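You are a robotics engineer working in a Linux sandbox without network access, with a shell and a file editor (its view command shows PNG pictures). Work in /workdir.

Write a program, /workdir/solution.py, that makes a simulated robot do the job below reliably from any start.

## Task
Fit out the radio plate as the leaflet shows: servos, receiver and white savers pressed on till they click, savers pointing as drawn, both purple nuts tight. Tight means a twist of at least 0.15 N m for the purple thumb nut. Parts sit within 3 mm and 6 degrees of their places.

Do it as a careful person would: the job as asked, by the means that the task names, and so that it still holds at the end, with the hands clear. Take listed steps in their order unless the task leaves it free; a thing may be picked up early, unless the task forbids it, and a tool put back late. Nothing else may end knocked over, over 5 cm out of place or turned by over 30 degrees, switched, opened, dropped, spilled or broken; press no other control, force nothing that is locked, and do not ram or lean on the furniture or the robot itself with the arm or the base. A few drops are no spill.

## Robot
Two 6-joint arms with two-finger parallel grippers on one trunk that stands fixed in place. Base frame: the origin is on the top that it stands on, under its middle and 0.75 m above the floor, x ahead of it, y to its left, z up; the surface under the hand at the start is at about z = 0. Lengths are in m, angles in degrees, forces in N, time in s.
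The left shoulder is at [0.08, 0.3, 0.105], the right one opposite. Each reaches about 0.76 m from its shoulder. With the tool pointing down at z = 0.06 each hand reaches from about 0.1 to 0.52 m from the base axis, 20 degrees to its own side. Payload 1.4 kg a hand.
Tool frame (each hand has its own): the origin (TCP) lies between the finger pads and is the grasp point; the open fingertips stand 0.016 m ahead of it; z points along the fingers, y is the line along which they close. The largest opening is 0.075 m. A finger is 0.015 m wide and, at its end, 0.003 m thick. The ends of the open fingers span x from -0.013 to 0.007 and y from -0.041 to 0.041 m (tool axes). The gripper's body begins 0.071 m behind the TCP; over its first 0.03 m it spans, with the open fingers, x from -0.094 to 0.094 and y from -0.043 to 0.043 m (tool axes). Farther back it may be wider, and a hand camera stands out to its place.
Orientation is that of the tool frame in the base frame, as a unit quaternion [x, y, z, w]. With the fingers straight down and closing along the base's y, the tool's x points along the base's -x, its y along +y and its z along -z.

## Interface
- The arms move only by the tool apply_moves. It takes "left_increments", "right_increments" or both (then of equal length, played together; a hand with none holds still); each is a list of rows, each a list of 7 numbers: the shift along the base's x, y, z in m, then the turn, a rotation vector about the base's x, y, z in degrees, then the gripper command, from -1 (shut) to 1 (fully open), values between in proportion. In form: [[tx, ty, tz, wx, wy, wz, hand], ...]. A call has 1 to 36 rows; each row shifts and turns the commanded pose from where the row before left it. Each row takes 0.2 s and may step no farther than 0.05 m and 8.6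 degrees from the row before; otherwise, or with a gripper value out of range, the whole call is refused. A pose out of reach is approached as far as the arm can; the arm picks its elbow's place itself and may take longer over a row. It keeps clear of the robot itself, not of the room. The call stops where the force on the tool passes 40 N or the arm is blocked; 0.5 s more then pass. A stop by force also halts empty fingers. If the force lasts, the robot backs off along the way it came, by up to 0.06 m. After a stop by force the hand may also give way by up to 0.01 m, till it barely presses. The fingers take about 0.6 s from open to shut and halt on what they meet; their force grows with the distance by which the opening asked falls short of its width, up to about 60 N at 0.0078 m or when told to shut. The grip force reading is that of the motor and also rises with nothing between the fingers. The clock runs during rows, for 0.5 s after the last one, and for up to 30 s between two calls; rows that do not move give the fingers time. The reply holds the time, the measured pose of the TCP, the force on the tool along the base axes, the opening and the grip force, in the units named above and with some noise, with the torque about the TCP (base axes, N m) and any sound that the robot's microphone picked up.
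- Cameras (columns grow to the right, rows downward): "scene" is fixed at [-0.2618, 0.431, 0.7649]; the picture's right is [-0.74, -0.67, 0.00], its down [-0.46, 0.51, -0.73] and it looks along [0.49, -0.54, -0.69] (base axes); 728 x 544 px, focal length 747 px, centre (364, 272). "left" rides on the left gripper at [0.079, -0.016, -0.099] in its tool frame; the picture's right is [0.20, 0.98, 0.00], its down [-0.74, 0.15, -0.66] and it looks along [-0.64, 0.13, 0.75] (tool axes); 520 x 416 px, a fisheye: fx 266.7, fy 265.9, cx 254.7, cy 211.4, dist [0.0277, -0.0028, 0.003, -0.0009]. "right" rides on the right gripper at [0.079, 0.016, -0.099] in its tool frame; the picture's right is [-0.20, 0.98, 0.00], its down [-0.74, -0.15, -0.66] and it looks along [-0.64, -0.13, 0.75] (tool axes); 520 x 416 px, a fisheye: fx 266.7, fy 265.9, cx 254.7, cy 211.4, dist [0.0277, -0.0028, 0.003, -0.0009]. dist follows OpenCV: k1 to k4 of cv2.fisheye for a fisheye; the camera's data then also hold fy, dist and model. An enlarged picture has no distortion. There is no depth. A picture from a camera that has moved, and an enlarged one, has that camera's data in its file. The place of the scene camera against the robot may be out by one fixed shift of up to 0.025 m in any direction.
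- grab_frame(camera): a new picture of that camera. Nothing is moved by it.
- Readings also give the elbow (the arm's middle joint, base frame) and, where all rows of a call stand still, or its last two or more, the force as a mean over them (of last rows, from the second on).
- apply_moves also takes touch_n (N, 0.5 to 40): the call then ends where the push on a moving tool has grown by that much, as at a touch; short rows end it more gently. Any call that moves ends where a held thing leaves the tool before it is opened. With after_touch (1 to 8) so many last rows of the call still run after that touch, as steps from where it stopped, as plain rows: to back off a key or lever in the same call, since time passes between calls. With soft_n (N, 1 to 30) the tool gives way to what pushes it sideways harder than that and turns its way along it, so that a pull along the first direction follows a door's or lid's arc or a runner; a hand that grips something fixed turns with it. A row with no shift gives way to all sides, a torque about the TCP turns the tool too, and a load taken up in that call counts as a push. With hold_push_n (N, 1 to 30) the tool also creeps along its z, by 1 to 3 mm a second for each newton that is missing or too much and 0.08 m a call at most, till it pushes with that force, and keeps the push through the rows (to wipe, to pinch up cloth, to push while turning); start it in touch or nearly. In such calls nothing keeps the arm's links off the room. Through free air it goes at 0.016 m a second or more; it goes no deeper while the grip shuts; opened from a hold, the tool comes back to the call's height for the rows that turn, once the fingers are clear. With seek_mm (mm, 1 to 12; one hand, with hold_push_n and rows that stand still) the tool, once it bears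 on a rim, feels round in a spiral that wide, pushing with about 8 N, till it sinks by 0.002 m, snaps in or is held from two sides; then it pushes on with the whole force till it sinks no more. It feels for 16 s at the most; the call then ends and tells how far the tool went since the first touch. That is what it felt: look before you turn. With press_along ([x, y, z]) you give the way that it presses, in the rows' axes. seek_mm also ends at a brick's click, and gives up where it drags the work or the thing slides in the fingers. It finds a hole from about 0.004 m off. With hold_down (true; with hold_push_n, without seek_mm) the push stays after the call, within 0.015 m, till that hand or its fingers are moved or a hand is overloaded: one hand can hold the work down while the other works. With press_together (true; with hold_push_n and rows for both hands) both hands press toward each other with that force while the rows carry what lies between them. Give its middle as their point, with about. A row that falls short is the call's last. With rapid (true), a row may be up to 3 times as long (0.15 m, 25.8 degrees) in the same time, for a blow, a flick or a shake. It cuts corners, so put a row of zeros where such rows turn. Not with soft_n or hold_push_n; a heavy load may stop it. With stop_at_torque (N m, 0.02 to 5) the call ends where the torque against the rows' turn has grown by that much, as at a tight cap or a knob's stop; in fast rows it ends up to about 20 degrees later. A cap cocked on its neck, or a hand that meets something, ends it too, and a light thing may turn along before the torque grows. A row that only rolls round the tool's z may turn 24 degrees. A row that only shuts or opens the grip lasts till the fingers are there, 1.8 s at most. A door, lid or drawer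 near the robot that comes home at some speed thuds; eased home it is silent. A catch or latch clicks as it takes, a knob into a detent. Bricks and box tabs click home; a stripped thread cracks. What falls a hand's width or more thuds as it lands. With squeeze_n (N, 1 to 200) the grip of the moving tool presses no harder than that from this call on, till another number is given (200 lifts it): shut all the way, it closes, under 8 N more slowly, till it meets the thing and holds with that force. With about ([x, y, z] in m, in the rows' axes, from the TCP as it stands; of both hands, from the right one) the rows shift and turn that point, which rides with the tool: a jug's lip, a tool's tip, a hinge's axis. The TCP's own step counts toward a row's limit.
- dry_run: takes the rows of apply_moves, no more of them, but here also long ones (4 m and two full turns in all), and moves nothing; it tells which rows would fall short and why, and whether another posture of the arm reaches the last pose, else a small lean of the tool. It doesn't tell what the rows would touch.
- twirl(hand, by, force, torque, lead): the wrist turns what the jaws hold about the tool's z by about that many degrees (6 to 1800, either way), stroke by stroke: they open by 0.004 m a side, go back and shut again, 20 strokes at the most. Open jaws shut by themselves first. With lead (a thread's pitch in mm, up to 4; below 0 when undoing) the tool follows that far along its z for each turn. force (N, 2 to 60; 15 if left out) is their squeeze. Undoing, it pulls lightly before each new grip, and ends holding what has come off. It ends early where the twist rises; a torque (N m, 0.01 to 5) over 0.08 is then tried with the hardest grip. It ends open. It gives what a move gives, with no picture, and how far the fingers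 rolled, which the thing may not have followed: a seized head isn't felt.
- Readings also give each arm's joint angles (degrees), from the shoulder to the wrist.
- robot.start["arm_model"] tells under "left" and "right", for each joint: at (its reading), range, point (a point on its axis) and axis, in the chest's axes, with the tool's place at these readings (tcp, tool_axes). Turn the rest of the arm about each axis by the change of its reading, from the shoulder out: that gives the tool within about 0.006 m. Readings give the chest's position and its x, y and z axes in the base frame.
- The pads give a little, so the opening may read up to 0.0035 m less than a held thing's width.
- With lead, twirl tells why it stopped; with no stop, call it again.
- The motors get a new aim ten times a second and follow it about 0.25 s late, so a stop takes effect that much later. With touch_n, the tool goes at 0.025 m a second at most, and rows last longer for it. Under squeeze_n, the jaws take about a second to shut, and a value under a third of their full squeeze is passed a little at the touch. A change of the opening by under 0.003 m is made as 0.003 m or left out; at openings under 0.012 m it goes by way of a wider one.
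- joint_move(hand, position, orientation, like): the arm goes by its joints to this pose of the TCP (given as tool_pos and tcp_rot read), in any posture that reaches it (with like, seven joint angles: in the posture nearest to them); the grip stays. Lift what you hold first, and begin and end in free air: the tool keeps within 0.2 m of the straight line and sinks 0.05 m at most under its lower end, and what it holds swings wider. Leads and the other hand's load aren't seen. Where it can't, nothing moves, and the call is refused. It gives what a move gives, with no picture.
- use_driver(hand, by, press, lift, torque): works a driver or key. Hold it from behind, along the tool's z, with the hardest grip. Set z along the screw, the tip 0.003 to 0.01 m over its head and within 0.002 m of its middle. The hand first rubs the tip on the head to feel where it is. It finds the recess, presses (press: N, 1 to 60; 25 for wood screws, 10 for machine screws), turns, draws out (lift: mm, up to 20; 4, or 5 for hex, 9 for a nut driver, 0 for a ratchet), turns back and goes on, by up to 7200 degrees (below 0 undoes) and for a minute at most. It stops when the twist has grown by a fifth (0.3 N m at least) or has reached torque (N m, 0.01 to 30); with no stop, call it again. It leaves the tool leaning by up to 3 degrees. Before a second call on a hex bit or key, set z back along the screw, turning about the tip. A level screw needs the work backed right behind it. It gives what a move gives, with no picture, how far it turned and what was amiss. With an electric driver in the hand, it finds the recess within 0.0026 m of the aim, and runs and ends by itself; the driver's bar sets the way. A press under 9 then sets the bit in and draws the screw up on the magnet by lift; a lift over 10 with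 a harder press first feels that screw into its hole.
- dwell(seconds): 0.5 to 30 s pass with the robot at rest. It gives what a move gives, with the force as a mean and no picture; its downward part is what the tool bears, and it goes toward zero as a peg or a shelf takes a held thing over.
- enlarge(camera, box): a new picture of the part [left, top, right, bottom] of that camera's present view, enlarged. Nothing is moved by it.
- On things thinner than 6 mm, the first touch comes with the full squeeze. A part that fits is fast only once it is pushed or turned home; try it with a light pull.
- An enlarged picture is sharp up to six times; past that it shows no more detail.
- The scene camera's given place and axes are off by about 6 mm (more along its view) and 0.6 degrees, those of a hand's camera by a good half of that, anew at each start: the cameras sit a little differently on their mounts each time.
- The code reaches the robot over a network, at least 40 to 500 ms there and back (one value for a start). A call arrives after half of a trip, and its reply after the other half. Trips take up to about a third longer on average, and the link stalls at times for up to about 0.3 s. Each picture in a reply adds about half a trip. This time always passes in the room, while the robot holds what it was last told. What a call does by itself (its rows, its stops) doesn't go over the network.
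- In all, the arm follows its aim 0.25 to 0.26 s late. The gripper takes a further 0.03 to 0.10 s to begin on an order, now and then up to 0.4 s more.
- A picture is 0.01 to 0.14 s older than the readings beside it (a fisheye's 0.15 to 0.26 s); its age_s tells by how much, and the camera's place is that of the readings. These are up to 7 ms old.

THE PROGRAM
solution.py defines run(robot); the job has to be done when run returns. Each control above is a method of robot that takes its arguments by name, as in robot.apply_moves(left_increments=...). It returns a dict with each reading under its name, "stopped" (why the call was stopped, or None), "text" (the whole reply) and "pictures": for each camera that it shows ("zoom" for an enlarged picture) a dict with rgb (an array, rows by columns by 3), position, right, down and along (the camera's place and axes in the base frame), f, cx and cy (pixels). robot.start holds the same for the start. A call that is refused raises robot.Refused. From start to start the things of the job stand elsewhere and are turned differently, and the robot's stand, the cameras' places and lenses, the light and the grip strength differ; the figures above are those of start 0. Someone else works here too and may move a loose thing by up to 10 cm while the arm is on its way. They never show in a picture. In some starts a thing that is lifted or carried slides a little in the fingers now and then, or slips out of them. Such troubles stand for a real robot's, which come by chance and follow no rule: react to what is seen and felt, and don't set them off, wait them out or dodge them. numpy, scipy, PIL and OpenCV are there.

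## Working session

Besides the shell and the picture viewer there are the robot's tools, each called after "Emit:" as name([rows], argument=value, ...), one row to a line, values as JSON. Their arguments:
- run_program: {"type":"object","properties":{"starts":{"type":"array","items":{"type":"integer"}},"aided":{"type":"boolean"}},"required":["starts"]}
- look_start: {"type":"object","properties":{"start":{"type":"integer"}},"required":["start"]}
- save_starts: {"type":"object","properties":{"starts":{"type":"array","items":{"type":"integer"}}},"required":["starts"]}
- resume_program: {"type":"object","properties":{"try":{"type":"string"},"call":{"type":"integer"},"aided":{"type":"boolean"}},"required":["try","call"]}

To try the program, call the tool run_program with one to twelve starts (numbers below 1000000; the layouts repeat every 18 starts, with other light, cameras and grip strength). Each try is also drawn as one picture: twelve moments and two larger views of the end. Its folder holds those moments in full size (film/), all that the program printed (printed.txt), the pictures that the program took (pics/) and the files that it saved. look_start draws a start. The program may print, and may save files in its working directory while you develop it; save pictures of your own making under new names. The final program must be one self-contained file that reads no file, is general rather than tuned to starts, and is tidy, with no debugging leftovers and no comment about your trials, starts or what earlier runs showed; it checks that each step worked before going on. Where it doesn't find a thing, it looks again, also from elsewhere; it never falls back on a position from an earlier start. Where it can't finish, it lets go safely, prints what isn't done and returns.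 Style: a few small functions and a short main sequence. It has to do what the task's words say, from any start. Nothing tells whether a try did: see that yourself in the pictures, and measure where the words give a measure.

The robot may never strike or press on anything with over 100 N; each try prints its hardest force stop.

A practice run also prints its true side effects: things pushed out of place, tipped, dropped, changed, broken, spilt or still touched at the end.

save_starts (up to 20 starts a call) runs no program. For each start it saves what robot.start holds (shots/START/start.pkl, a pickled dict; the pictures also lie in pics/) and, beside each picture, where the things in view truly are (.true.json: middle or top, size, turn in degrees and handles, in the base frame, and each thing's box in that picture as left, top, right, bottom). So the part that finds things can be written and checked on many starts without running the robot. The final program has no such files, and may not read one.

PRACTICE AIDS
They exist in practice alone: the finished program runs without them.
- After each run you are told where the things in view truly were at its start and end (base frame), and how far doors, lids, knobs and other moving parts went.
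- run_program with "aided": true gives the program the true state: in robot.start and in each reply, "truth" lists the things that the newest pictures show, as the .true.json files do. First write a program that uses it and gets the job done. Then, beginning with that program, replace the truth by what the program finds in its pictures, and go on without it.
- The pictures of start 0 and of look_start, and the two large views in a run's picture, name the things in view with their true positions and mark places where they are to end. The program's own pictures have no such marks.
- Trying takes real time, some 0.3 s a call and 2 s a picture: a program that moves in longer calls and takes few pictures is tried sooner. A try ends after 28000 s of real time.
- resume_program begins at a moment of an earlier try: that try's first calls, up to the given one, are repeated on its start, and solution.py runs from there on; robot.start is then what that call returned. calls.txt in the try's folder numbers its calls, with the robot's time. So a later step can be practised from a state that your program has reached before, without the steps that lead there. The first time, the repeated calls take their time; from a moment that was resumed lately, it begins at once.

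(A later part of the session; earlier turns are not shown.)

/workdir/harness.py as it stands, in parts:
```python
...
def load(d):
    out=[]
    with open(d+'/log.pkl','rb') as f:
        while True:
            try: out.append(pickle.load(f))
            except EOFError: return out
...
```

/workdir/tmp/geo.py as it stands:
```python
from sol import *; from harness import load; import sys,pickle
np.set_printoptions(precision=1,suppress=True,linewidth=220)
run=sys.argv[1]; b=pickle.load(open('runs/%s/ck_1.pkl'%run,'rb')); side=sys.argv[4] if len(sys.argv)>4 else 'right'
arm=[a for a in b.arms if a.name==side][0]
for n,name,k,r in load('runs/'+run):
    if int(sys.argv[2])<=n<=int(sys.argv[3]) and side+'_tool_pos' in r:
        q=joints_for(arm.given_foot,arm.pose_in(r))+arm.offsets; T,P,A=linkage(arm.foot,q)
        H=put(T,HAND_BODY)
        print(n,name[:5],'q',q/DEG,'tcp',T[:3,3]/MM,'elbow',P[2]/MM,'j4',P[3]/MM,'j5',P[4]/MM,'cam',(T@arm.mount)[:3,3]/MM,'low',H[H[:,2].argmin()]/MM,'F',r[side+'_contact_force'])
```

Emit:
run_program(starts=[407,401,404,411], aided=true)

```text
start 407: the program ran to its end; ended at 1067 s after 491 calls; force stops 0; side effects: none; picture: runs/061_start407/film.png
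truly, at the start (base frame, m): radio plate middle [0.254, -0.073, 0.045], turned -94.0 degrees; orange battery pack middle [0.352, -0.278, 0.015], turned 15.0 degrees; yellow battery bar middle [0.181, -0.223, 0.004], turned -60.0 degrees; blue servo middle [0.225, 0.177, 0.01], turned -145.0 degrees; white servo saver middle [0.163, -0.021, 0.006], turned 148.0 degrees; red servo middle [0.382, -0.015, 0.01], turned 115.0 degrees; white servo saver middle [0.397, 0.045, 0.006], turned -74.0 degrees; green receiver middle [0.463, 0.214, 0.009], turned -150.0 degrees; purple thumb nut middle [0.285, -0.225, 0.008], turned 158.0 degrees; purple thumb nut middle [0.405, -0.089, 0.008], turned 50.0 degrees; intake trumpet middle [0.355, 0.271, 0.021], turned -90.0 degrees; intake trumpet middle [0.359, 0.323, 0.021], turned -90.0 degrees; brass thumb nut middle [0.42, 0.295, 0.008], turned -90.0 degrees; intake trumpet middle [0.359, 0.219, 0.021], turned -90.0 degrees; brass thumb nut middle [0.42, 0.36, 0.008], turned -90.0 degrees; intake trumpet middle [0.355, 0.375, 0.021], turned -90.0 degrees
truly, at the end (base frame, m): radio plate middle [0.254, -0.073, 0.045], turned -94.0 degrees; orange battery pack middle [0.249, -0.138, 0.058], turned 86.0 degrees; yellow battery bar middle [0.249, -0.138, 0.076], turned -94.0 degrees; blue servo middle [0.26, 0.001, 0.038], turned -95.0 degrees; white servo saver middle [0.163, -0.021, 0.006], turned 148.0 degrees; red servo middle [0.257, -0.043, 0.038], turned -94.0 degrees; white servo saver middle [0.397, 0.045, 0.006], turned -74.0 degrees; green receiver middle [0.253, -0.087, 0.052], turned -94.0 degrees; purple thumb nut middle [0.285, -0.225, 0.008], turned 158.0 degrees; purple thumb nut middle [0.405, -0.089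, 0.008], turned 50.0 degrees; radio plate leaflet middle [0.594, -0.053, 0.133], turned -91.0 degrees; intake trumpet middle [0.359, 0.219, 0.021], turned -90.0 degrees; intake trumpet middle [0.355, 0.271, 0.021], turned -90.0 degrees

start 401: the program ran to its end; ended at 173 s after 78 calls; force stops 0; side effects: none; picture: runs/061_start401/film.png
truly, at the start (base frame, m): radio plate middle [0.36, -0.178, 0.045], turned -7.0 degrees; orange battery pack middle [0.259, 0.005, 0.015], turned 75.0 degrees; yellow battery bar middle [0.269, -0.325, 0.004], turned -80.0 degrees; blue servo middle [0.155, -0.254, 0.01], turned 55.0 degrees; white servo saver middle [0.508, 0.143, 0.006], turned -149.0 degrees; red servo middle [0.164, 0.027, 0.01], turned -117.0 degrees; white servo saver middle [0.269, 0.067, 0.006], turned -15.0 degrees; green receiver middle [0.412, 0.06, 0.009], turned 144.0 degrees; purple thumb nut middle [0.357, -0.321, 0.008], turned 139.0 degrees; purple thumb nut middle [0.381, -0.079, 0.008], turned -14.0 degrees; intake trumpet middle [0.355, 0.271, 0.021], turned -90.0 degrees; intake trumpet middle [0.359, 0.323, 0.021], turned -90.0 degrees; brass thumb nut middle [0.42, 0.295, 0.008], turned -90.0 degrees; intake trumpet middle [0.359, 0.219, 0.021], turned -90.0 degrees; brass thumb nut middle [0.42, 0.36, 0.008], turned -90.0 degrees; intake trumpet middle [0.355, 0.375, 0.021], turned -90.0 degrees
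truly, at the end (base frame, m): radio plate middle [0.36, -0.177, 0.045], turned -8.0 degrees; orange battery pack middle [0.259, 0.005, 0.015], turned 75.0 degrees; yellow battery bar middle [0.269, -0.325, 0.004], turned -80.0 degrees; blue servo middle [0.367, 0.069, 0.01], turned -12.0 degrees; white servo saver middle [0.508, 0.143, 0.006], turned -149.0 degrees; red servo middle [0.164, 0.027, 0.01], turned -117.0 degrees; white servo saver middle [0.269, 0.067, 0.006], turned -15.0 degrees; green receiver middle [0.412, 0.06, 0.009], turned 144.0 degrees; purple thumb nut middle [0.357, -0.321, 0.008], turned 139.0 degrees; purple thumb nut middle [0.381, -0.079, 0.008], turned -14.0 degrees
                  ~~~~~~~~~~~~~~~^^^^^^^
  File "solution.py", line 4, in blue
    def blue(b): p=b.parts[0]; dev.tumble(b,p,[UPRIGHT,p.rests[3]])
                               ~~~~~~~~~~^^^^^^^^^^^^^^^^^^^^^^^^^^
  File "/workdir/dev.py", line 125, in tumble
    c,g,T=min(((C(part.pose,g)+C(T,g)+o,g,T) for g in G if g.rest is now and C(part.pose,g)<15 for T,o in zip(mids,on) if o<15),key=lambda e:e[0])
          ~~~^^^^^^^^^^^^^^^^^^^^^^^^^^^^^^^^^^^^^^^^^^^^^^^^^^^^^^^^^^^^^^^^^^^^^^^^^^^^^^^^^^^^^^^^^^^^^^^^^^^^^^^^^^^^^^^^^^^^^^^^^^^^^^^^^^^^^
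ValueError: min() iterable argument is empty

start 404: the program ran to its end; ended at 385 s after 168 calls; force stops 0; side effects: radio red servo is still touched; picture: runs/061_start404/film.png
truly, at the start (base frame, m): radio plate middle [0.348, -0.185, 0.045], turned 82.0 degrees; orange battery pack middle [0.164, -0.349, 0.015], turned -145.0 degrees; yellow battery bar middle [0.188, -0.531, 0.004], turned -100.0 degrees; blue servo middle [0.336, -0.376, 0.01], turned 18.0 degrees; white servo saver middle [0.428, -0.325, 0.006], turned 67.0 degrees; red servo middle [0.461, -0.187, 0.01], turned 59.0 degrees; white servo saver middle [0.245, -0.164, 0.006], turned 92.0 degrees; green receiver middle [0.458, -0.572, 0.009], turned 74.0 degrees; purple thumb nut middle [0.364, -0.588, 0.008], turned -172.0 degrees; purple thumb nut middle [0.481, -0.409, 0.008], turned -31.0 degrees; camshaft middle [0.45, 0.27, 0.019], turned -90.0 degrees; engine crankcase middle [0.345, 0.27, 0.07], turned -90.0 degrees; crankshaft middle [0.487, 0.269, 0.025], turned -90.0 degrees; wooden shaft rest middle [0.47, 0.27, 0.015], turned -90.0 degrees; intake trumpet middle [0.405, 0.125, 0.021], turned -90.0 degrees; brass thumb nut middle [0.47, 0.11, 0.008], turned -90.0 degrees
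truly, at the end (base frame, m): radio plate middle [0.348, -0.185, 0.045], turned 82.0 degrees; blue servo middle [0.337, -0.258, 0.038], turned 82.0 degrees; white servo saver middle [0.428, -0.325, 0.006], turned 67.0 degrees; red servo middle [0.358, -0.293, 0.455], turned -177.0 degrees; white servo saver middle [0.245, -0.164, 0.006], turned 92.0 degrees; green receiver middle [0.458, -0.572, 0.009], turned 74.0 degrees; purple thumb nut middle [0.481, -0.409, 0.008], turned -31.0 degrees
Not done (a move was cut short): the speed servo, the receiver, the battery, the battery bar, the first nut, the second nut, tightening the nuts, the steering saver, the speed saver.

start 411: the program ran to its end; ended at 1406 s after 571 calls; force stops 0; side effects: none; picture: runs/061_start411/film.png
truly, at the start (base frame, m): radio plate middle [0.334, -0.134, 0.045], turned -90.0 degrees; orange battery pack middle [0.142, -0.228, 0.015], turned 155.0 degrees; yellow battery bar middle [0.229, -0.369, 0.004], turned -103.0 degrees; blue servo middle [0.431, 0.076, 0.01], turned 29.0 degrees; white servo saver middle [0.421, -0.271, 0.006], turned 35.0 degrees; red servo middle [0.228, -0.184, 0.01], turned -81.0 degrees; white servo saver middle [0.494, -0.18, 0.006], turned 170.0 degrees; green receiver middle [0.176, 0.001, 0.009], turned 4.0 degrees; purple thumb nut middle [0.436, -0.003, 0.008], turned -59.0 degrees; purple thumb nut middle [0.402, -0.345, 0.008], turned -117.0 degrees; intake trumpet middle [0.409, 0.273, 0.021], turned -90.0 degrees; intake trumpet middle [0.405, 0.325, 0.021], turned -90.0 degrees; intake trumpet middle [0.405, 0.221, 0.021], turned -90.0 degrees; brass thumb nut middle [0.47, 0.31, 0.008], turned -90.0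 degrees; cylinder head middle [0.324, 0.25, 0.017], turned -90.0 degrees; brass thumb nut middle [0.47, 0.245, 0.008], turned -90.0 degrees
truly, at the end (base frame, m): radio plate middle [0.334, -0.134, 0.045], turned -90.0 degrees; orange battery pack middle [0.333, -0.2, 0.058], turned -90.0 degrees; yellow battery bar middle [0.333, -0.2, 0.076], turned -91.0 degrees; blue servo middle [0.335, -0.06, 0.038], turned -91.0 degrees; white servo saver middle [0.421, -0.271, 0.006], turned 35.0 degrees; red servo middle [0.335, -0.104, 0.038], turned -91.0 degrees; green receiver middle [0.334, -0.148, 0.052], turned -91.0 degrees; purple thumb nut middle [0.436, -0.003, 0.008], turned -59.0 degrees; purple thumb nut middle [0.402, -0.345, 0.008], turned -117.0 degrees; radio plate leaflet middle [0.639, -0.09, 0.133], turned -92.0 degrees; intake trumpet middle [0.409, 0.169, 0.021], turned -90.0 degrees; intake trumpet middle [0.405, 0.221, 0.021], turned -90.0 degrees
Setback with the battery: it does not lie as it did.
Setback with the battery: it does not lie as it did.
Setback with the battery: it does not lie as it did.
Setback with the battery: it does not lie as it did.
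Setback with the battery: it does not lie as it did.
```

```bash
cd /workdir; echo == 404; tail -42 runs/061_start404/log.txt | grep -v "see_plate\|identify [a-z]* [a-z]* \[\|OFF\|lower" | cut -c1-230; for s in 411 407; do echo == $s; sed -n '/CHECKPOINT 4/,$p' runs/061_start$s/log.txt | grep -v "see_plate\|identify\|OFF\|lower\|see_held\|too deep" | cut -c1-170 | head -70; done; grep -h "truth\|>>.*reach" runs/061*/log.txt | cut -c1-200
```

```text
== 404
[94] see_held score 0.72/297 [-1.5 -0.1 -0.5  0.3 -0.9 -0.4] 1.2s
[94] too deep 1.4
[97] see_held score 0.69/295 [-0.2  0.   0.2 -0.1 -0.1 -0.1] 1.0s
[103] PLAN blue servo right 0 [0. 0.] None
[106] loose blue servo 0.76 0.75 [-0.   0.  -0.1 -0.   0.   0. ]
[106] see_loose score 0.76/395 [180.8 -37.1  25.6] 2.4s
[112] see_held score 0.65/283 [-1.1 -0.1  0.3 -0.1 -0.8 -0.2] 0.9s
[112] too deep -0.3
[114] see_held score 0.61/285 [-0.1 -0.   0.1 -0.1  0.1  0.1] 1.0s
[118] see_held score 0.62/284 [ 0.4 -0.1 -0.4  0.2  0.3 -0. ] 0.8s
[121] see_held score 0.61/283 [-0.5  0.2  0.4 -0.4 -0.3 -0.2] 0.8s
[124] see_held score 0.69/238 [ 2.4  0.3 -2.1  0.4  1.1  0.2] 0.8s
[127]   >> apply_moves heard: snap
[127] press 12 [ 0.1  0.1 -0.8 -0.   0.   0. ] [1.5, -2.4, 8.4]
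[129] CHECKPOINT 2
[129] TUMBLE red servo 4.324085104431179 0 [1. 0. 0.] [171.   59.1  10. ]
[131] loose red servo 0.85 0.84 [-0.  -0.   0.1  0.   0.1  0. ]
[131] see_loose score 0.85/314 [ 453.5 -193.4   10.8] 2.3s
[136] see_held score 0.77/203 [ 0.9  0.1 10.6 -0.  16.9 -1. ] 1.0s
[136] too deep -10.6
[138] see_held score 0.79/192 [ 0.3  0.2 -0.5  0.4  0.5  0.2] 0.8s
[143] TUMBLE red servo 3.3030646843000255 -45 [0. 0. 1.] [180. 120.   0.]
[145] loose red servo 0.82 0.26 [ -8.3  -9.9  23.6  63.5 -63.3  -3.9]
[145] see_loose score 0.82/405 [162.1  43.9  17.7] 2.5s
[151] see_held score 0.78/368 [-0.6  0.4  0.6 -1.  -1.2 -0.1] 0.9s
[151] too deep 0.0
[152]   >> apply_moves right hand out of reach, approached as far as the arm can: row 31 (row 31: the arm would meet the robot's body; short by 0.022 m and 6.0 degrees)
[153] tumble setback a move was cut short
[159]   >> apply_moves right hand out of reach, approached as far as the arm can: row 2 (row 2: the arm would meet the robot's body; short by 0.015 m and 4.0 degrees)
[165]   >> apply_moves right hand out of reach, approached as far as the arm can: row 31 (row 31: the arm would meet the robot's body; short by 0.004 m and 1.0 degrees)
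== 411
[317] CHECKPOINT 4
[317] TUMBLE orange battery 10.440308420621639 24 [0. 0. 1.] [160. -80.   0.]
[319] loose orange battery 0.81 0.79 [-0.1  0.1 -0.1  0.3  0.4  0.1]
[319] see_loose score 0.81/169 [ 140.8 -223.9   15.3] 1.2s
[331] TUMBLE orange battery 3.575728820870245 45 [0. 1. 0.] [152.8 -67.4  26. ]
[333] loose orange battery 0.69 0.68 [ 0.9  0.3 -0.5  0.1 -0.3  0.3]
[333] see_loose score 0.69/183 [162.7 -76.9  18.6] 1.1s
[348] truth [('orange ba', [0.159, -0.084, 0.026], 30.0, 90)]
[348] STEP 5 t 858.8
[368] PLAN orange battery right 0 [0. 0.] [ 172.7 -147.4   26. ]
[370] loose orange battery 0.77 0.77 [-0.  -0.   0.1 -0.  -0.  -0. ]
[370] see_loose score 0.77/183 [160.9 -78.9  26.9] 1.1s
[383] PLAN orange battery right 45 [0. 0.] [180.  20.   0.]
[385] loose orange battery 0.76 0.77 [ -5.3 -19.8   0.6   1.9   1.   90.1]
[385] see_loose score 0.77/181 [ 179.4 -161.6   25.6] 1.1s
[400] PLAN orange battery right 0 [0. 0.] None
[402] loose orange battery 0.78 0.78 [-0. -0.  0. -0. -0. -0.]
[402] see_loose score 0.78/183 FAILED 1.1s
[402] SETBACK it does not lie as it did
[408] PLAN orange battery left -45 [0. 0.] [180.  20.   0.]
[414] find_mount score 0.76/771 [ 79.4 -19.8 -98.5] 8.3s
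[438] PLAN orange battery left -45 [0. 0.] [180.  20.   0.]
[440] loose orange battery 0.85 0.69 [-13.6   7.  -14.2  44.4  78.1  -1.4]
[440] see_loose score 0.85/169 FAILED 1.2s
[440] SETBACK it does not lie as it did
[446] PLAN orange battery right 0 [0. 0.] None
[448] loose orange battery 0.79 0.79 [-0. -0.  0. -0. -0.  0.]
[448] see_loose score 0.79/183 FAILED 1.2s
[448] SETBACK it does not lie as it did
[454] PLAN orange battery left -45 [0. 0.] [180.  20.   0.]
[456] loose orange battery 0.85 0.69 [-13.7   7.  -14.2  44.3  78.2  -1.6]
[456] see_loose score 0.85/169 FAILED 1.2s
[456] SETBACK it does not lie as it did
[462] PLAN orange battery right 0 [0. 0.] [ 180. -160.    0.]
[465] loose orange battery 0.76 0.71 [-0.   0.3 -0.4 -0.1 -0.3  0. ]
[465] see_loose score 0.76/169 FAILED 1.2s
[465] SETBACK it does not lie as it did
[472] PLAN orange battery right 0 [0. 0.] [169.7   9.7  14.5]
[474] loose orange battery 0.78 0.78 [ 12.4  -7.1 -14.8 -43.6 -78.8   1. ]
[474] see_loose score 0.78/183 [178.1  20.9  16.2] 1.2s
[488] PLAN orange battery left 40 [0. 0.] [180.  20.   0.]
[491] loose orange battery 0.65 0.64 [ 10.2  10.3 -14.3  89.2  90.2 127.7]
[491] see_loose score 0.65/169 [174.1  13.9  13.4] 1.1s
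[504] PLAN orange battery right 0 [0. 0.] None
[508] loose orange battery 0.72 0.72 [ 0.  -0.   0.1 -0.  -0.1 -0. ]
[508] see_loose score 0.72/183 [182.2  27.   15.9] 1.1s
[531] press 4 [-0.   0.1 -0.   0.   0.1 -0. ] [-0.3, -1.7, 6.4]
[537] placed [-0.1 -0.  -0.6 -0.2  0.7  0.1] 0.4339709856865575
[537] see_placed score 0.76/105  1.8s
[537] CHECKPOINT 5
[537] STEP 6 t 1339.2
[538] PLAN yellow bar right 0 [0. 0.] None
[540] loose yellow bar 0.74 0.42 [-0.   1.   0.5  0.1  0.4 -1.5]
[540] see_loose score 0.74/268 [ 227.6 -370.1    3.4] 1.0s
[565] press 4 [-0.   0.  -0.1 -0.1  0.   0.1] [0.1, -1.2, 6.7]
[571] placed [-0.7  0.3  2.9 -1.2  1.4 -0.6] 1.3411862300064197
[571] see_placed score 0.72/278  1.8s
[571] CHECKPOINT 6
== 407
[351] CHECKPOINT 4
[351] TUMBLE orange battery 2.9666418286092284 0 [0. 0. 1.] [ 400. -180.    0.]
[354] loose orange battery 0.78 0.78 [-0.  0.  0.  0.  0. -0.]
[354] see_loose score 0.78/183 [ 353.6 -279.2   12.5] 1.0s
[367] TUMBLE orange battery 2.9666418286092284 45 [0. 1. 0.] [312.7 132.6  26. ]
[369] loose orange battery 0.66 0.66 [-0. -0.  0. -0.  0. -0.]
[369] see_loose score 0.66/182 [ 401.2 -179.2   14.2] 1.3s
[384] truth [('orange ba', [0.322, 0.116, 0.026], 30.0, 90)]
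[384] STEP 5 t 866.9
[387] PLAN orange battery right 45 [0. 0.] [ 400. -280.    0.]
[389] loose orange battery 0.64 0.64 [ -5.1 -19.9  -0.3  -0.1  -0.6  90. ]
[389] see_loose score 0.64/182 [321.5 119.6  26.9] 1.0s
[404] PLAN orange battery right 0 [0. 0.] None
[406] loose orange battery 0.70 0.70 [-0. -0. -0.  0.  0. -0.]
[406] see_loose score 0.70/183 [ 399.9 -281.5   12.5] 1.0s
[431] press 4 [-0.   0.1 -0.1  0.  -0.  -0.1] [0.5, -1.1, 6.2]
[437] placed [ 0.2 -0.1 -0.7 -0.3  0.8 -0.1] 0.35416345233020313
[437] see_placed score 0.73/103  1.9s
[437] CHECKPOINT 5
[437] STEP 6 t 964.2
[439] PLAN yellow bar left 0 [10.  0.] [160.  80.   0.]
[442] loose yellow bar 0.79 0.71 [-0.7 -0.6 -0.7  0.3 -0.  -0.1]
[442] see_loose score 0.79/267 [ 179.8 -224.9    8. ] 0.9s
[459] PLAN yellow bar right 0 [0. 0.] None
[462] loose yellow bar 0.82 0.78 [ 0.7  1.2 -1.7  0.5 -0.1  0.3]
[462] see_loose score 0.82/267 [161.1  85.2   6.7] 1.0s
[485] press 4 [-0.1  0.  -0.2 -0.2 -0.1  0.1] [0.2, -1.3, 5.9]
[491] placed [ 3.1 -0.  -3.3 -1.5  0.1 -0. ] 2.203635025736951
[491] see_placed score 0.73/280  1.7s
[491] CHECKPOINT 6
[85] truth [('blue serv', [0.189, -0.031, 0.025], -1.0, 74)]
[152]   >> apply_moves right hand out of reach, approached as far as the arm can: row 31 (row 31: the arm would meet the robot's body; short by 0.022 m and 6.0 degrees)
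[159]   >> apply_moves right hand out of reach, approached as far as the arm can: row 2 (row 2: the arm would meet the robot's body; short by 0.015 m and 4.0 degrees)
[165]   >> apply_moves right hand out of reach, approached as far as the arm can: row 31 (row 31: the arm would meet the robot's body; short by 0.004 m and 1.0 degrees)
[95] truth [('blue serv', [0.161, 0.095, 0.025], -90.0, 74)]
[234] truth [('red servo', [0.201, 0.137, 0.02], 164.0, 167)]
[384] truth [('orange ba', [0.322, 0.116, 0.026], 30.0, 90)]
[104] truth [('blue serv', [0.279, 0.07, 0.025], -105.0, 74)]
[217] truth [('red servo', [0.281, 0.075, 0.02], 75.0, 167)]
[348] truth [('orange ba', [0.159, -0.084, 0.026], 30.0, 90)]
```

```bash
cd /workdir; ./py tmp/geo.py 061_start404 150 168 | cut -c1-220; grep -n "meet the robot" runs/04[4-9]*/log.txt runs/05*/log.txt runs/060*/log.txt | cut -c1-200; ./py - <<'EOF'
from harness import load
L=load('runs/061_start404'); r=L[0][3]
print({k:v for k,v in r.items() if k not in('pictures','text','truth','arm_model')})
EOF
```

```text
150 apply q [ 80.4  -7.4 136.    8.3 104.8  14.5] tcp [154.1  25.7  52.8] elbow [  62.9 -323.8  361.8] j4 [101.  -98.2 255.6] j5 [109.4 -48.4 201.5] cam [ 75.5 -76.4  65.4] low [ 59.3 -77.9  48.3] F [0.4, -0.3, -2.3]
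152 apply q [ 93.4  39.2  79.6  64.1 133.2 -80.3] tcp [185.7 112.3  74.1] elbow [  54.1 -123.6  304.5] j4 [ 39.5 119.6 239. ] j5 [ 39.8 115.7 165.1] cam [175.5  88.  200.9] low [66.  75.8 58.7] F [1.5, -4.7, -0.8]
153 joint q [ 93.4  39.1  79.8  64.  133.3 -80.4] tcp [186.  112.1  74.3] elbow [  54.1 -123.9  304.8] j4 [ 39.6 119.1 238.9] j5 [ 39.8 115.4 165. ] cam [175.5  87.9 201.1] low [66.3 75.4 58.7] F [0.5, -0.9, -0.2]
154 joint q [ 93.4  39.1  79.8  64.  133.3 -80.4] tcp [186.  112.1  74.3] elbow [  54.1 -123.9  304.8] j4 [ 39.6 119.1 238.9] j5 [ 39.8 115.4 165. ] cam [175.5  87.9 201.1] low [66.3 75.4 58.7] F [0.2, 0.2, 1.4]
155 apply q [ 93.3  38.2  75.5  70.  133.4 -80.6] tcp [186.8 111.3  99.3] elbow [  54.6 -127.1  307.4] j4 [ 40.2 120.9 263.6] j5 [ 40.5 116.  189.8] cam [176.2  89.4 226.4] low [67.2 74.2 84.2] F [-0.4, -0.1, -3.4]
156 apply q [ 93.3  38.2  75.5  70.1 133.4 -80.6] tcp [186.8 111.4  99.5] elbow [  54.6 -127.   307.3] j4 [ 40.2 121.  263.8] j5 [ 40.5 116.1 190. ] cam [176.2  89.5 226.6] low [67.2 74.3 84.4] F [0.1, -0.2, -3.2]
157 apply q [ -0.1 -13.1  49.9  75.1  90.   -0.5] tcp [ 330.9 -311.2  458.7] elbow [  25.5 -310.1  357.2] j4 [ 124.4 -310.3  589.2] j5 [ 193.  -310.4  561.6] cam [ 208.3 -295.   420.2] low [ 206.3 -281.8  400.8] F [-0.4,
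158 apply q [ 92.   37.1  80.5  64.2 130.8 -78.6] tcp [192.  104.8  79.1] elbow [  58.9 -131.1  310.6] j4 [ 50.3 113.7 250.4] j5 [ 50.3 111.5 176.5] cam [186.   76.  205.1] low [70.1 74.6 67.6] F [0.7, -5.0, -0.2]
159 apply q [ 93.8  38.6  80.1  64.2 132.8 -80.4] tcp [182.1 111.2  75.4] elbow [  52.9 -126.   306.4] j4 [ 36.6 117.2 241.4] j5 [ 36.9 113.5 167.5] cam [173.1  86.9 202.2] low [62.6 73.6 60.9] F [2.2, -4.7, -0.7]
160 joint q [ 93.8  38.6  80.   64.4 132.7 -80.3] tcp [182.5 110.8  75.6] elbow [  53.1 -125.8  306.2] j4 [ 37.  117.6 241.7] j5 [ 37.3 113.6 167.8] cam [173.5  86.8 202.5] low [62.9 73.6 61.2] F [0.6, -0.4, -1.1]
161 joint q [ 93.8  38.7  79.9  64.4 132.7 -80.3] tcp [182.5 110.9  75.5] elbow [  53.1 -125.7  306.2] j4 [ 37.  117.7 241.6] j5 [ 37.3 113.7 167.7] cam [173.5  86.9 202.4] low [62.9 73.7 61.1] F [0.4, -0.8, -0.7]
162 apply q [ 93.7  37.8  75.6  70.5 132.7 -80.5] tcp [183.1 110.3 100.3] elbow [  53.5 -128.6  308.5] j4 [ 37.6 119.5 266.2] j5 [ 37.9 114.5 192.4] cam [174.1  88.4 227.5] low [63.5 72.6 86.6] F [-0.6, -0.1, -3.4]
163 apply q [ 93.7  37.8  75.5  70.5 132.7 -80.5] tcp [183.1 110.4 100.5] elbow [  53.5 -128.6  308.5] j4 [ 37.6 119.6 266.4] j5 [ 37.9 114.6 192.6] cam [174.1  88.5 227.7] low [63.5 72.7 86.8] F [0.0, 0.4, -4.1]
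164 apply q [ -0.3 -13.7  51.   74.5  89.7  -0.9] tcp [ 330.3 -311.2  457.5] elbow [  22.7 -309.9  356.5] j4 [ 123.6 -310.5  587.7] j5 [ 192.2 -310.8  560.2] cam [ 207.8 -295.8  418.8] low [ 205.7 -282.7  399.3] F [0.5, 
165 apply q [ 93.6  38.7  80.1  64.2 132.5 -79.9] tcp [183.7 110.5  73.8] elbow [  53.8 -125.3  305.9] j4 [ 38.7 117.8 240.6] j5 [ 38.9 114.  166.7] cam [175.   85.8 200.6] low [63.7 74.4 59.8] F [1.6, -5.9, -1.3]
166 joint q [ 93.5  38.6  80.2  64.  132.7 -80.1] tcp [184.5 110.4  74.6] elbow [  53.9 -125.7  306.3] j4 [ 39.1 117.4 240.7] j5 [ 39.3 113.7 166.8] cam [175.3  85.7 201.3] low [64.6 74.  60. ] F [0.1, 0.4, -0.6]
167 apply q [  0.5 -13.1  50.1  74.8  89.7  -0.4] tcp [ 332.  -307.4  458.7] elbow [  25.6 -310.5  357.2] j4 [ 125.2 -309.7  588.9] j5 [ 193.9 -309.1  561.4] cam [ 209.3 -292.9  420.1] low [ 207.1 -279.7  400.7] F [0.9, 
168 apply q [  0.5 -13.1  50.1  74.8  89.8  -0.3] tcp [ 332.  -307.4  458.7] elbow [  25.6 -310.5  357.2] j4 [ 125.2 -309.6  588.9] j5 [ 193.9 -309.   561.4] cam [ 209.3 -292.7  420.1] low [ 207.1 -279.4  400.7] F [-0.2,
runs/048_start303/log.txt:118:[163]   >> apply_moves left hand out of reach, approached as far as the arm can: row 8 (row 8: the arm would meet the robot's body; short by 0.004 m and 0.0 degrees)
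runs/048_start303/log.txt:123:[173]   >> apply_moves left hand out of reach, approached as far as the arm can: row 8 (row 8: the arm would meet the robot's body; short by 0.005 m and 0.0 degrees)
runs/048_start311/log.txt:51:[52]   >> apply_moves right hand out of reach, approached as far as the arm can: row 1 (row 1: the arm would meet the robot's body; short by 0.003 m and 0.0 degrees)
runs/049_start321/log.txt:119:[163]   >> apply_moves left hand out of reach, approached as far as the arm can: row 8 (row 8: the arm would meet the robot's body; short by 0.003 m and 0.0 degrees)
runs/049_start321/log.txt:124:[173]   >> apply_moves left hand out of reach, approached as far as the arm can: row 8 (row 8: the arm would meet the robot's body; short by 0.004 m and 0.0 degrees)
{'stopped': None, 't': 0.0, 'left_tool_pos': [0.3957, 0.2934, 0.1128], 'left_tcp_rot': [-0.004, 1.0, -0.007, -0.008], 'left_contact_force': [0.1, 0.4, -0.3], 'left_moment': [0.02, 0.0, 0.01], 'left_width': 0.0749, 'left_finger_force': 0.1, 'left_joint angles': [0.6, 25.0, 0.0, 77.0, 78.9, 89.2, 1.0], 'left_elbow': [0.1909, 0.2991, 0.3439], 'right_tool_pos': [0.187, -0.6281, 0.117], 'right_tcp_rot': [0.01, 1.0, 0.002, -0.006], 'right_contact_force': [0.3, 0.7, -0.6], 'right_moment': [-0.01, 0.02, -0.02], 'right_width': 0.0749, 'right_finger_force': 0.0, 'right_joint angles': [-62.3, 22.4, 0.0, 79.5, 78.5, 90.5, -61.2], 'right_elbow': [0.1159, -0.4071, 0.3491], 'chest position': [0.0, -0.0001, 0.105], 'chest axes': [[1.0, 0.0, 0.0], [0.0, 1.0, 0.0], [0.0, 0.0, 1.0]]}
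```

View /workdir/runs/061_start404/film.png

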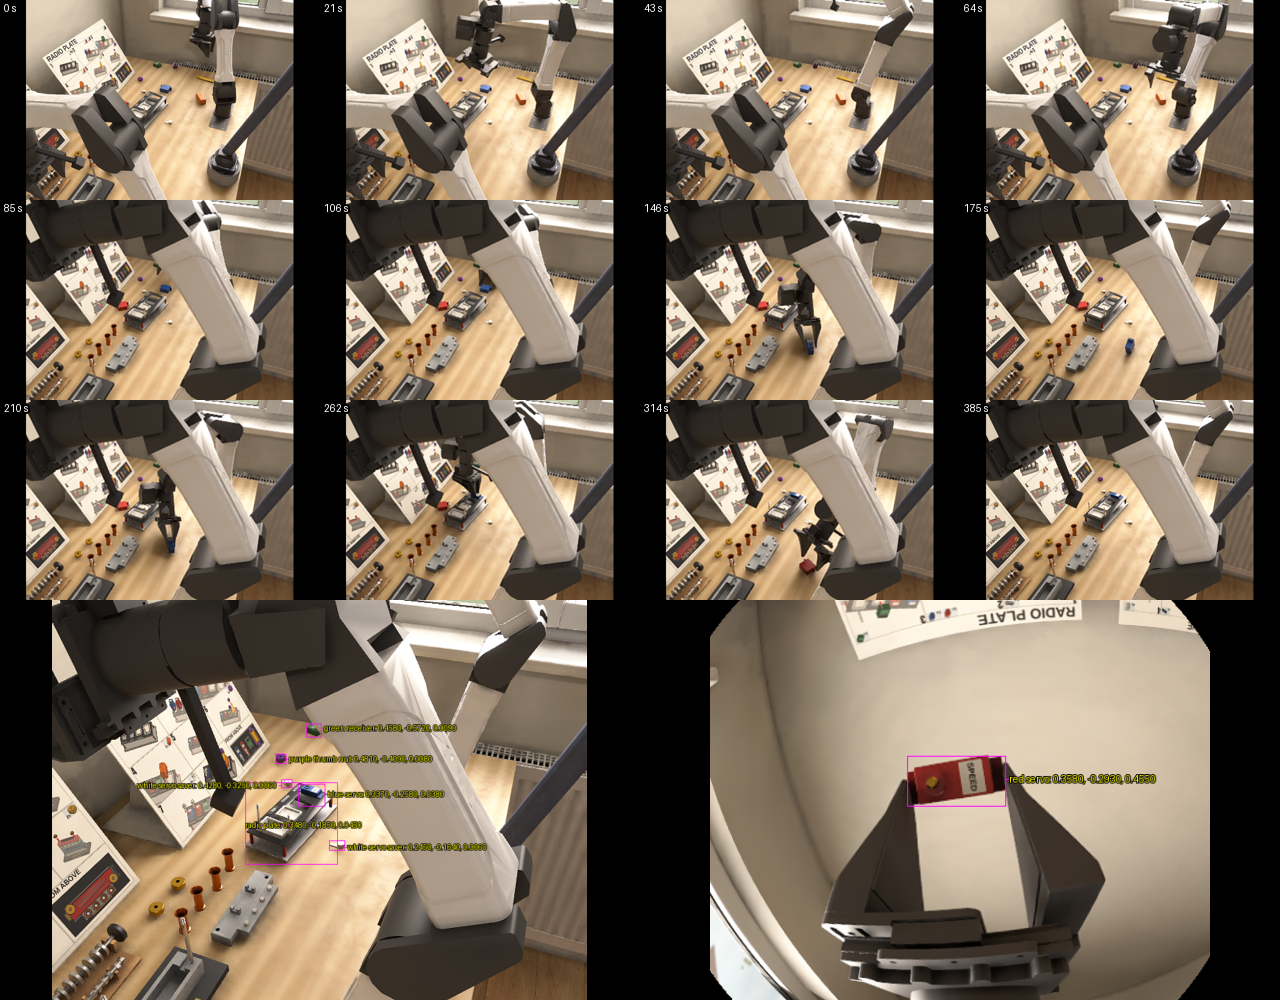

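```bash
cd /workdir; ls; wc -l src/*; cat src/e_room.py
```

```text
__pycache__
build.py
core.py
dev.py
exp.py
final.py
fitdims.py
harness.py
mont.py
pics
py
refine.py
runs
shapes.py
shots
sol.py
solution.py
src
start0
tmp
vis.py
  129 src/a_geometry.py
  140 src/b_shapes.py
  248 src/c_vision.py
  212 src/d_arm.py
  135 src/e_room.py
  230 src/f_parts.py
  299 src/g_bench.py
  185 src/i_carry.py
   88 src/j_nuts.py
   61 src/k_main.py
 1727 total
# ---------------------------------------------------------------- keeping clear of things

CELL, GRID_START, GRID_SIZE = 2 * MM, np.array([-0.3, -0.9]), np.array([560, 850])
GRID = np.dstack([*np.meshgrid(*(GRID_START[k] + CELL * np.arange(GRID_SIZE[k]) for k in (0, 1)), indexing="ij"),
                  np.zeros(GRID_SIZE)])
TRUNK = Shape(1e3).prism(circle(0, 0, 50, 16), 0, 110).prism(circle(0, 0, 32, 16), 0, 800)
PEDESTAL = Shape(1e3).prism(circle(0, 0, 40, 16), -105, 45)
HAND_BODY = MM * np.array([*product(np.linspace(-94, 6, 6), np.linspace(-45, 45, 5), [-71]),
                           *product((78, 100), (-30, 0, 30), (-94, -120)),
                           *((x, y, z) for x, y in circle(-44, 0, 40, 8) for z in (-120, -190))])

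HOUSING = np.c_[circle(0, 0, 0.045, 8), np.full(8, -0.025)]
PARKED = np.radians([0, -12, 50, 75, 90, 0])


def cells(points):
    return tuple(((points[:, :2] - GRID_START) / CELL).round().astype(int).clip(0, GRID_SIZE - 1).T)


def disc(radius):
    return cv2.getStructuringElement(cv2.MORPH_ELLIPSE, (2 * round(radius / CELL) + 1,) * 2)


def height_map(things):
    heights = np.zeros(GRID_SIZE, np.float32)
    for top, corners in sorted(((put(T, c)[:, 2].max(), put(T, c)) for shape, T in things for c in shape.corners),
                               key=lambda entry: entry[0]):
        cv2.fillConvexPoly(heights, cv2.convexHull(np.int32(cells(corners)[::-1]).T.copy()), float(top))
    return heights


@lru_cache
def hand_points(opening):
    points = [HAND_BODY]
    for sections in (finger_sections(opening, sign) for sign in (1, -1)):
        points += [np.linspace(a, b, 6).reshape(-1, 3) * MM for a, b in zip(sections, sections[1:])]
    return np.vstack(points)


SHELL = np.vstack([hand_points(FULL_OPENING)[len(HAND_BODY):],
                   MM * np.array([*product((-83, -44, -5), (-62, 0, 62), [-71])])])


def spheres_round(q):
    """Spheres that hold the left arm in a posture."""
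    T, joints, _ = linkage(FOOT, q)
    stops = np.c_[[*joints[1:5], *put(T, [[0, 0, -0.1], [-0.01, 0, -0.02]])], [0.045, 0.05, 0.06, 0.06, 0.11, 0.06]]
    return np.vstack([np.linspace(a, b, 6) for a, b in zip(stops, stops[1:])])


PARKED_ARM = spheres_round(PARKED)


def core_of(joints):
    """Points through an arm's foot and upper arm."""
    return np.array([joints[0] - 0.06 * Z, *np.linspace(joints[1], joints[2], 9)])


PARKED_CORE, CORE_RADII = core_of(linkage(FOOT, PARKED)[1]), np.array([0.047, 0.049, *[0.04] * 8])


def room_from_robot(arm, q):
    """How far the hand is from both feet and upper arms by the readings; near zero the robot holds it back."""
    T, joints, _ = linkage(arm.given_foot, q - arm.offsets)
    cores = put(inv(T), [*core_of(joints), *PARKED_CORE * [1, -arm.outward, 1]])
    to_camera = norm(cores - [0.084, -0.024 * arm.outward, -0.109]) - 0.016
    return (np.minimum(cdist(SHELL, cores).min(0), to_camera) - np.r_[CORE_RADII, CORE_RADII + 0.018]).min()


class Obstacles:
    """Known things as a height map. What is not seen to be bare table counts as a heap that may be there."""

    def __init__(self, things, bare):
        self.known = height_map(things)
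        self.solid = np.where(self.known > 0, self.known, -0.008)
        self.widened = cv2.dilate(self.known, disc(12 * MM))
        depth = distance_transform_edt(~bare, sampling=(0.3 * CELL, CELL))
        self.unseen = np.where(depth > 0, 0.03 + depth + depth ** 2 / 0.01, 0)
        self.unseen_widened = np.maximum(self.unseen, 0.055 * cv2.dilate(np.uint8(~bare), disc(12 * MM)))
        self.room = distance_transform_edt(bare & (self.known == 0), sampling=CELL)

    def risk(self, arm, q, points):
        """How deep the arm, with these points in the tool's frame, is in known things, and how risky it stands.

        Behind the fingertips the points are sparse, so things are widened there lest a stud slip between them."""
        T, joints, axes = linkage(arm.foot, q)
        points = put(T, points)
        room = cdist(points, np.linspace(joints[1], joints[2], 14)).min() - 0.031
        if room < 0.09 or T[1, 3] * arm.outward < -0.05:
            room = min(room, room_from_robot(arm, q))
        points = np.vstack([points, *(HOUSING + at for at in (joints[2], joints[3], joints[4] - 0.07 * axes[4]))])
        room = min(room, (cdist(points * [1, -arm.outward, 1], PARKED_ARM[:, :3]) - PARKED_ARM[:, 3]).min())
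        at, height = cells(points), points[:, 2]
        behind, ahead = (points - T[:3, 3]) @ T[:3, 2] < -0.03, cells(np.maximum(points, [0.14, -9, -9]))
        tops = np.where(behind, self.widened[at], self.solid[at])
        unseen = np.where(behind, self.unseen_widened[ahead], self.unseen[ahead])
        return (max((tops - height).max(), 0.005 - room),
                (self.widened[at] + 0.012 - height).clip(0).sum() / 0.2 + (unseen - height).clip(0, 0.15).sum() / 0.025
                + max(0, 0.025 - room) / 0.005)


def lifted(arm, q, height):
    """Joint angles that bring the tool up to a height, leaning it outward as far as that takes."""
    T = tool_at(arm.foot, q)
    T = raised(T, max(0, height - T[2, 3]))
    for lean, pull in product(range(0, 50, 5), (0, 0.02, 0.05)):
        swing = turn(q[0] * Z)
        higher = arm.reaches(pose(T[:3, 3] - pull * swing[:, 0], turn(-lean * DEG * swing[:, 1]) @ T[:3, :3]))
        if higher is not None:
            return higher
    return q


def route(arm, goal, obstacles, points):
    """The least risky of a few ways to the goal: direct, lifted, and by way of a posture over the work."""
    start, ways = arm.joints, []
    for height in (0, 0.09, 0.13, 0.17, 0.22):
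        first, last = lifted(arm, start, height), lifted(arm, goal, height)
        ways.append([first, last])
        for swing in ((first[0] + last[0]) / 2, -0.5 * arm.outward):
            hub = np.r_[swing, 0, 85 * DEG, 70 * DEG, 90 * DEG]
            ways.append([first, np.r_[hub, first[5]], np.r_[hub, last[5]], last])
            ways.append([first, np.r_[hub, (first[5] + last[5]) / 2], last])

    def path(way):
        stops = [start, *way, goal]
        return [q for a, b in zip(stops, stops[1:]) if np.abs(a - b).max() > 0.1 * DEG for q in [*between(a, b), b]]

    def cost(steps):
        depth, risk = np.array([obstacles.risk(arm, q, points) for q in steps]).T
        return (depth.clip(0) / MM).sum() + risk.sum() + 0.02 * len(steps)

    return min((path(way) or [goal] for way in ways), key=cost)
```

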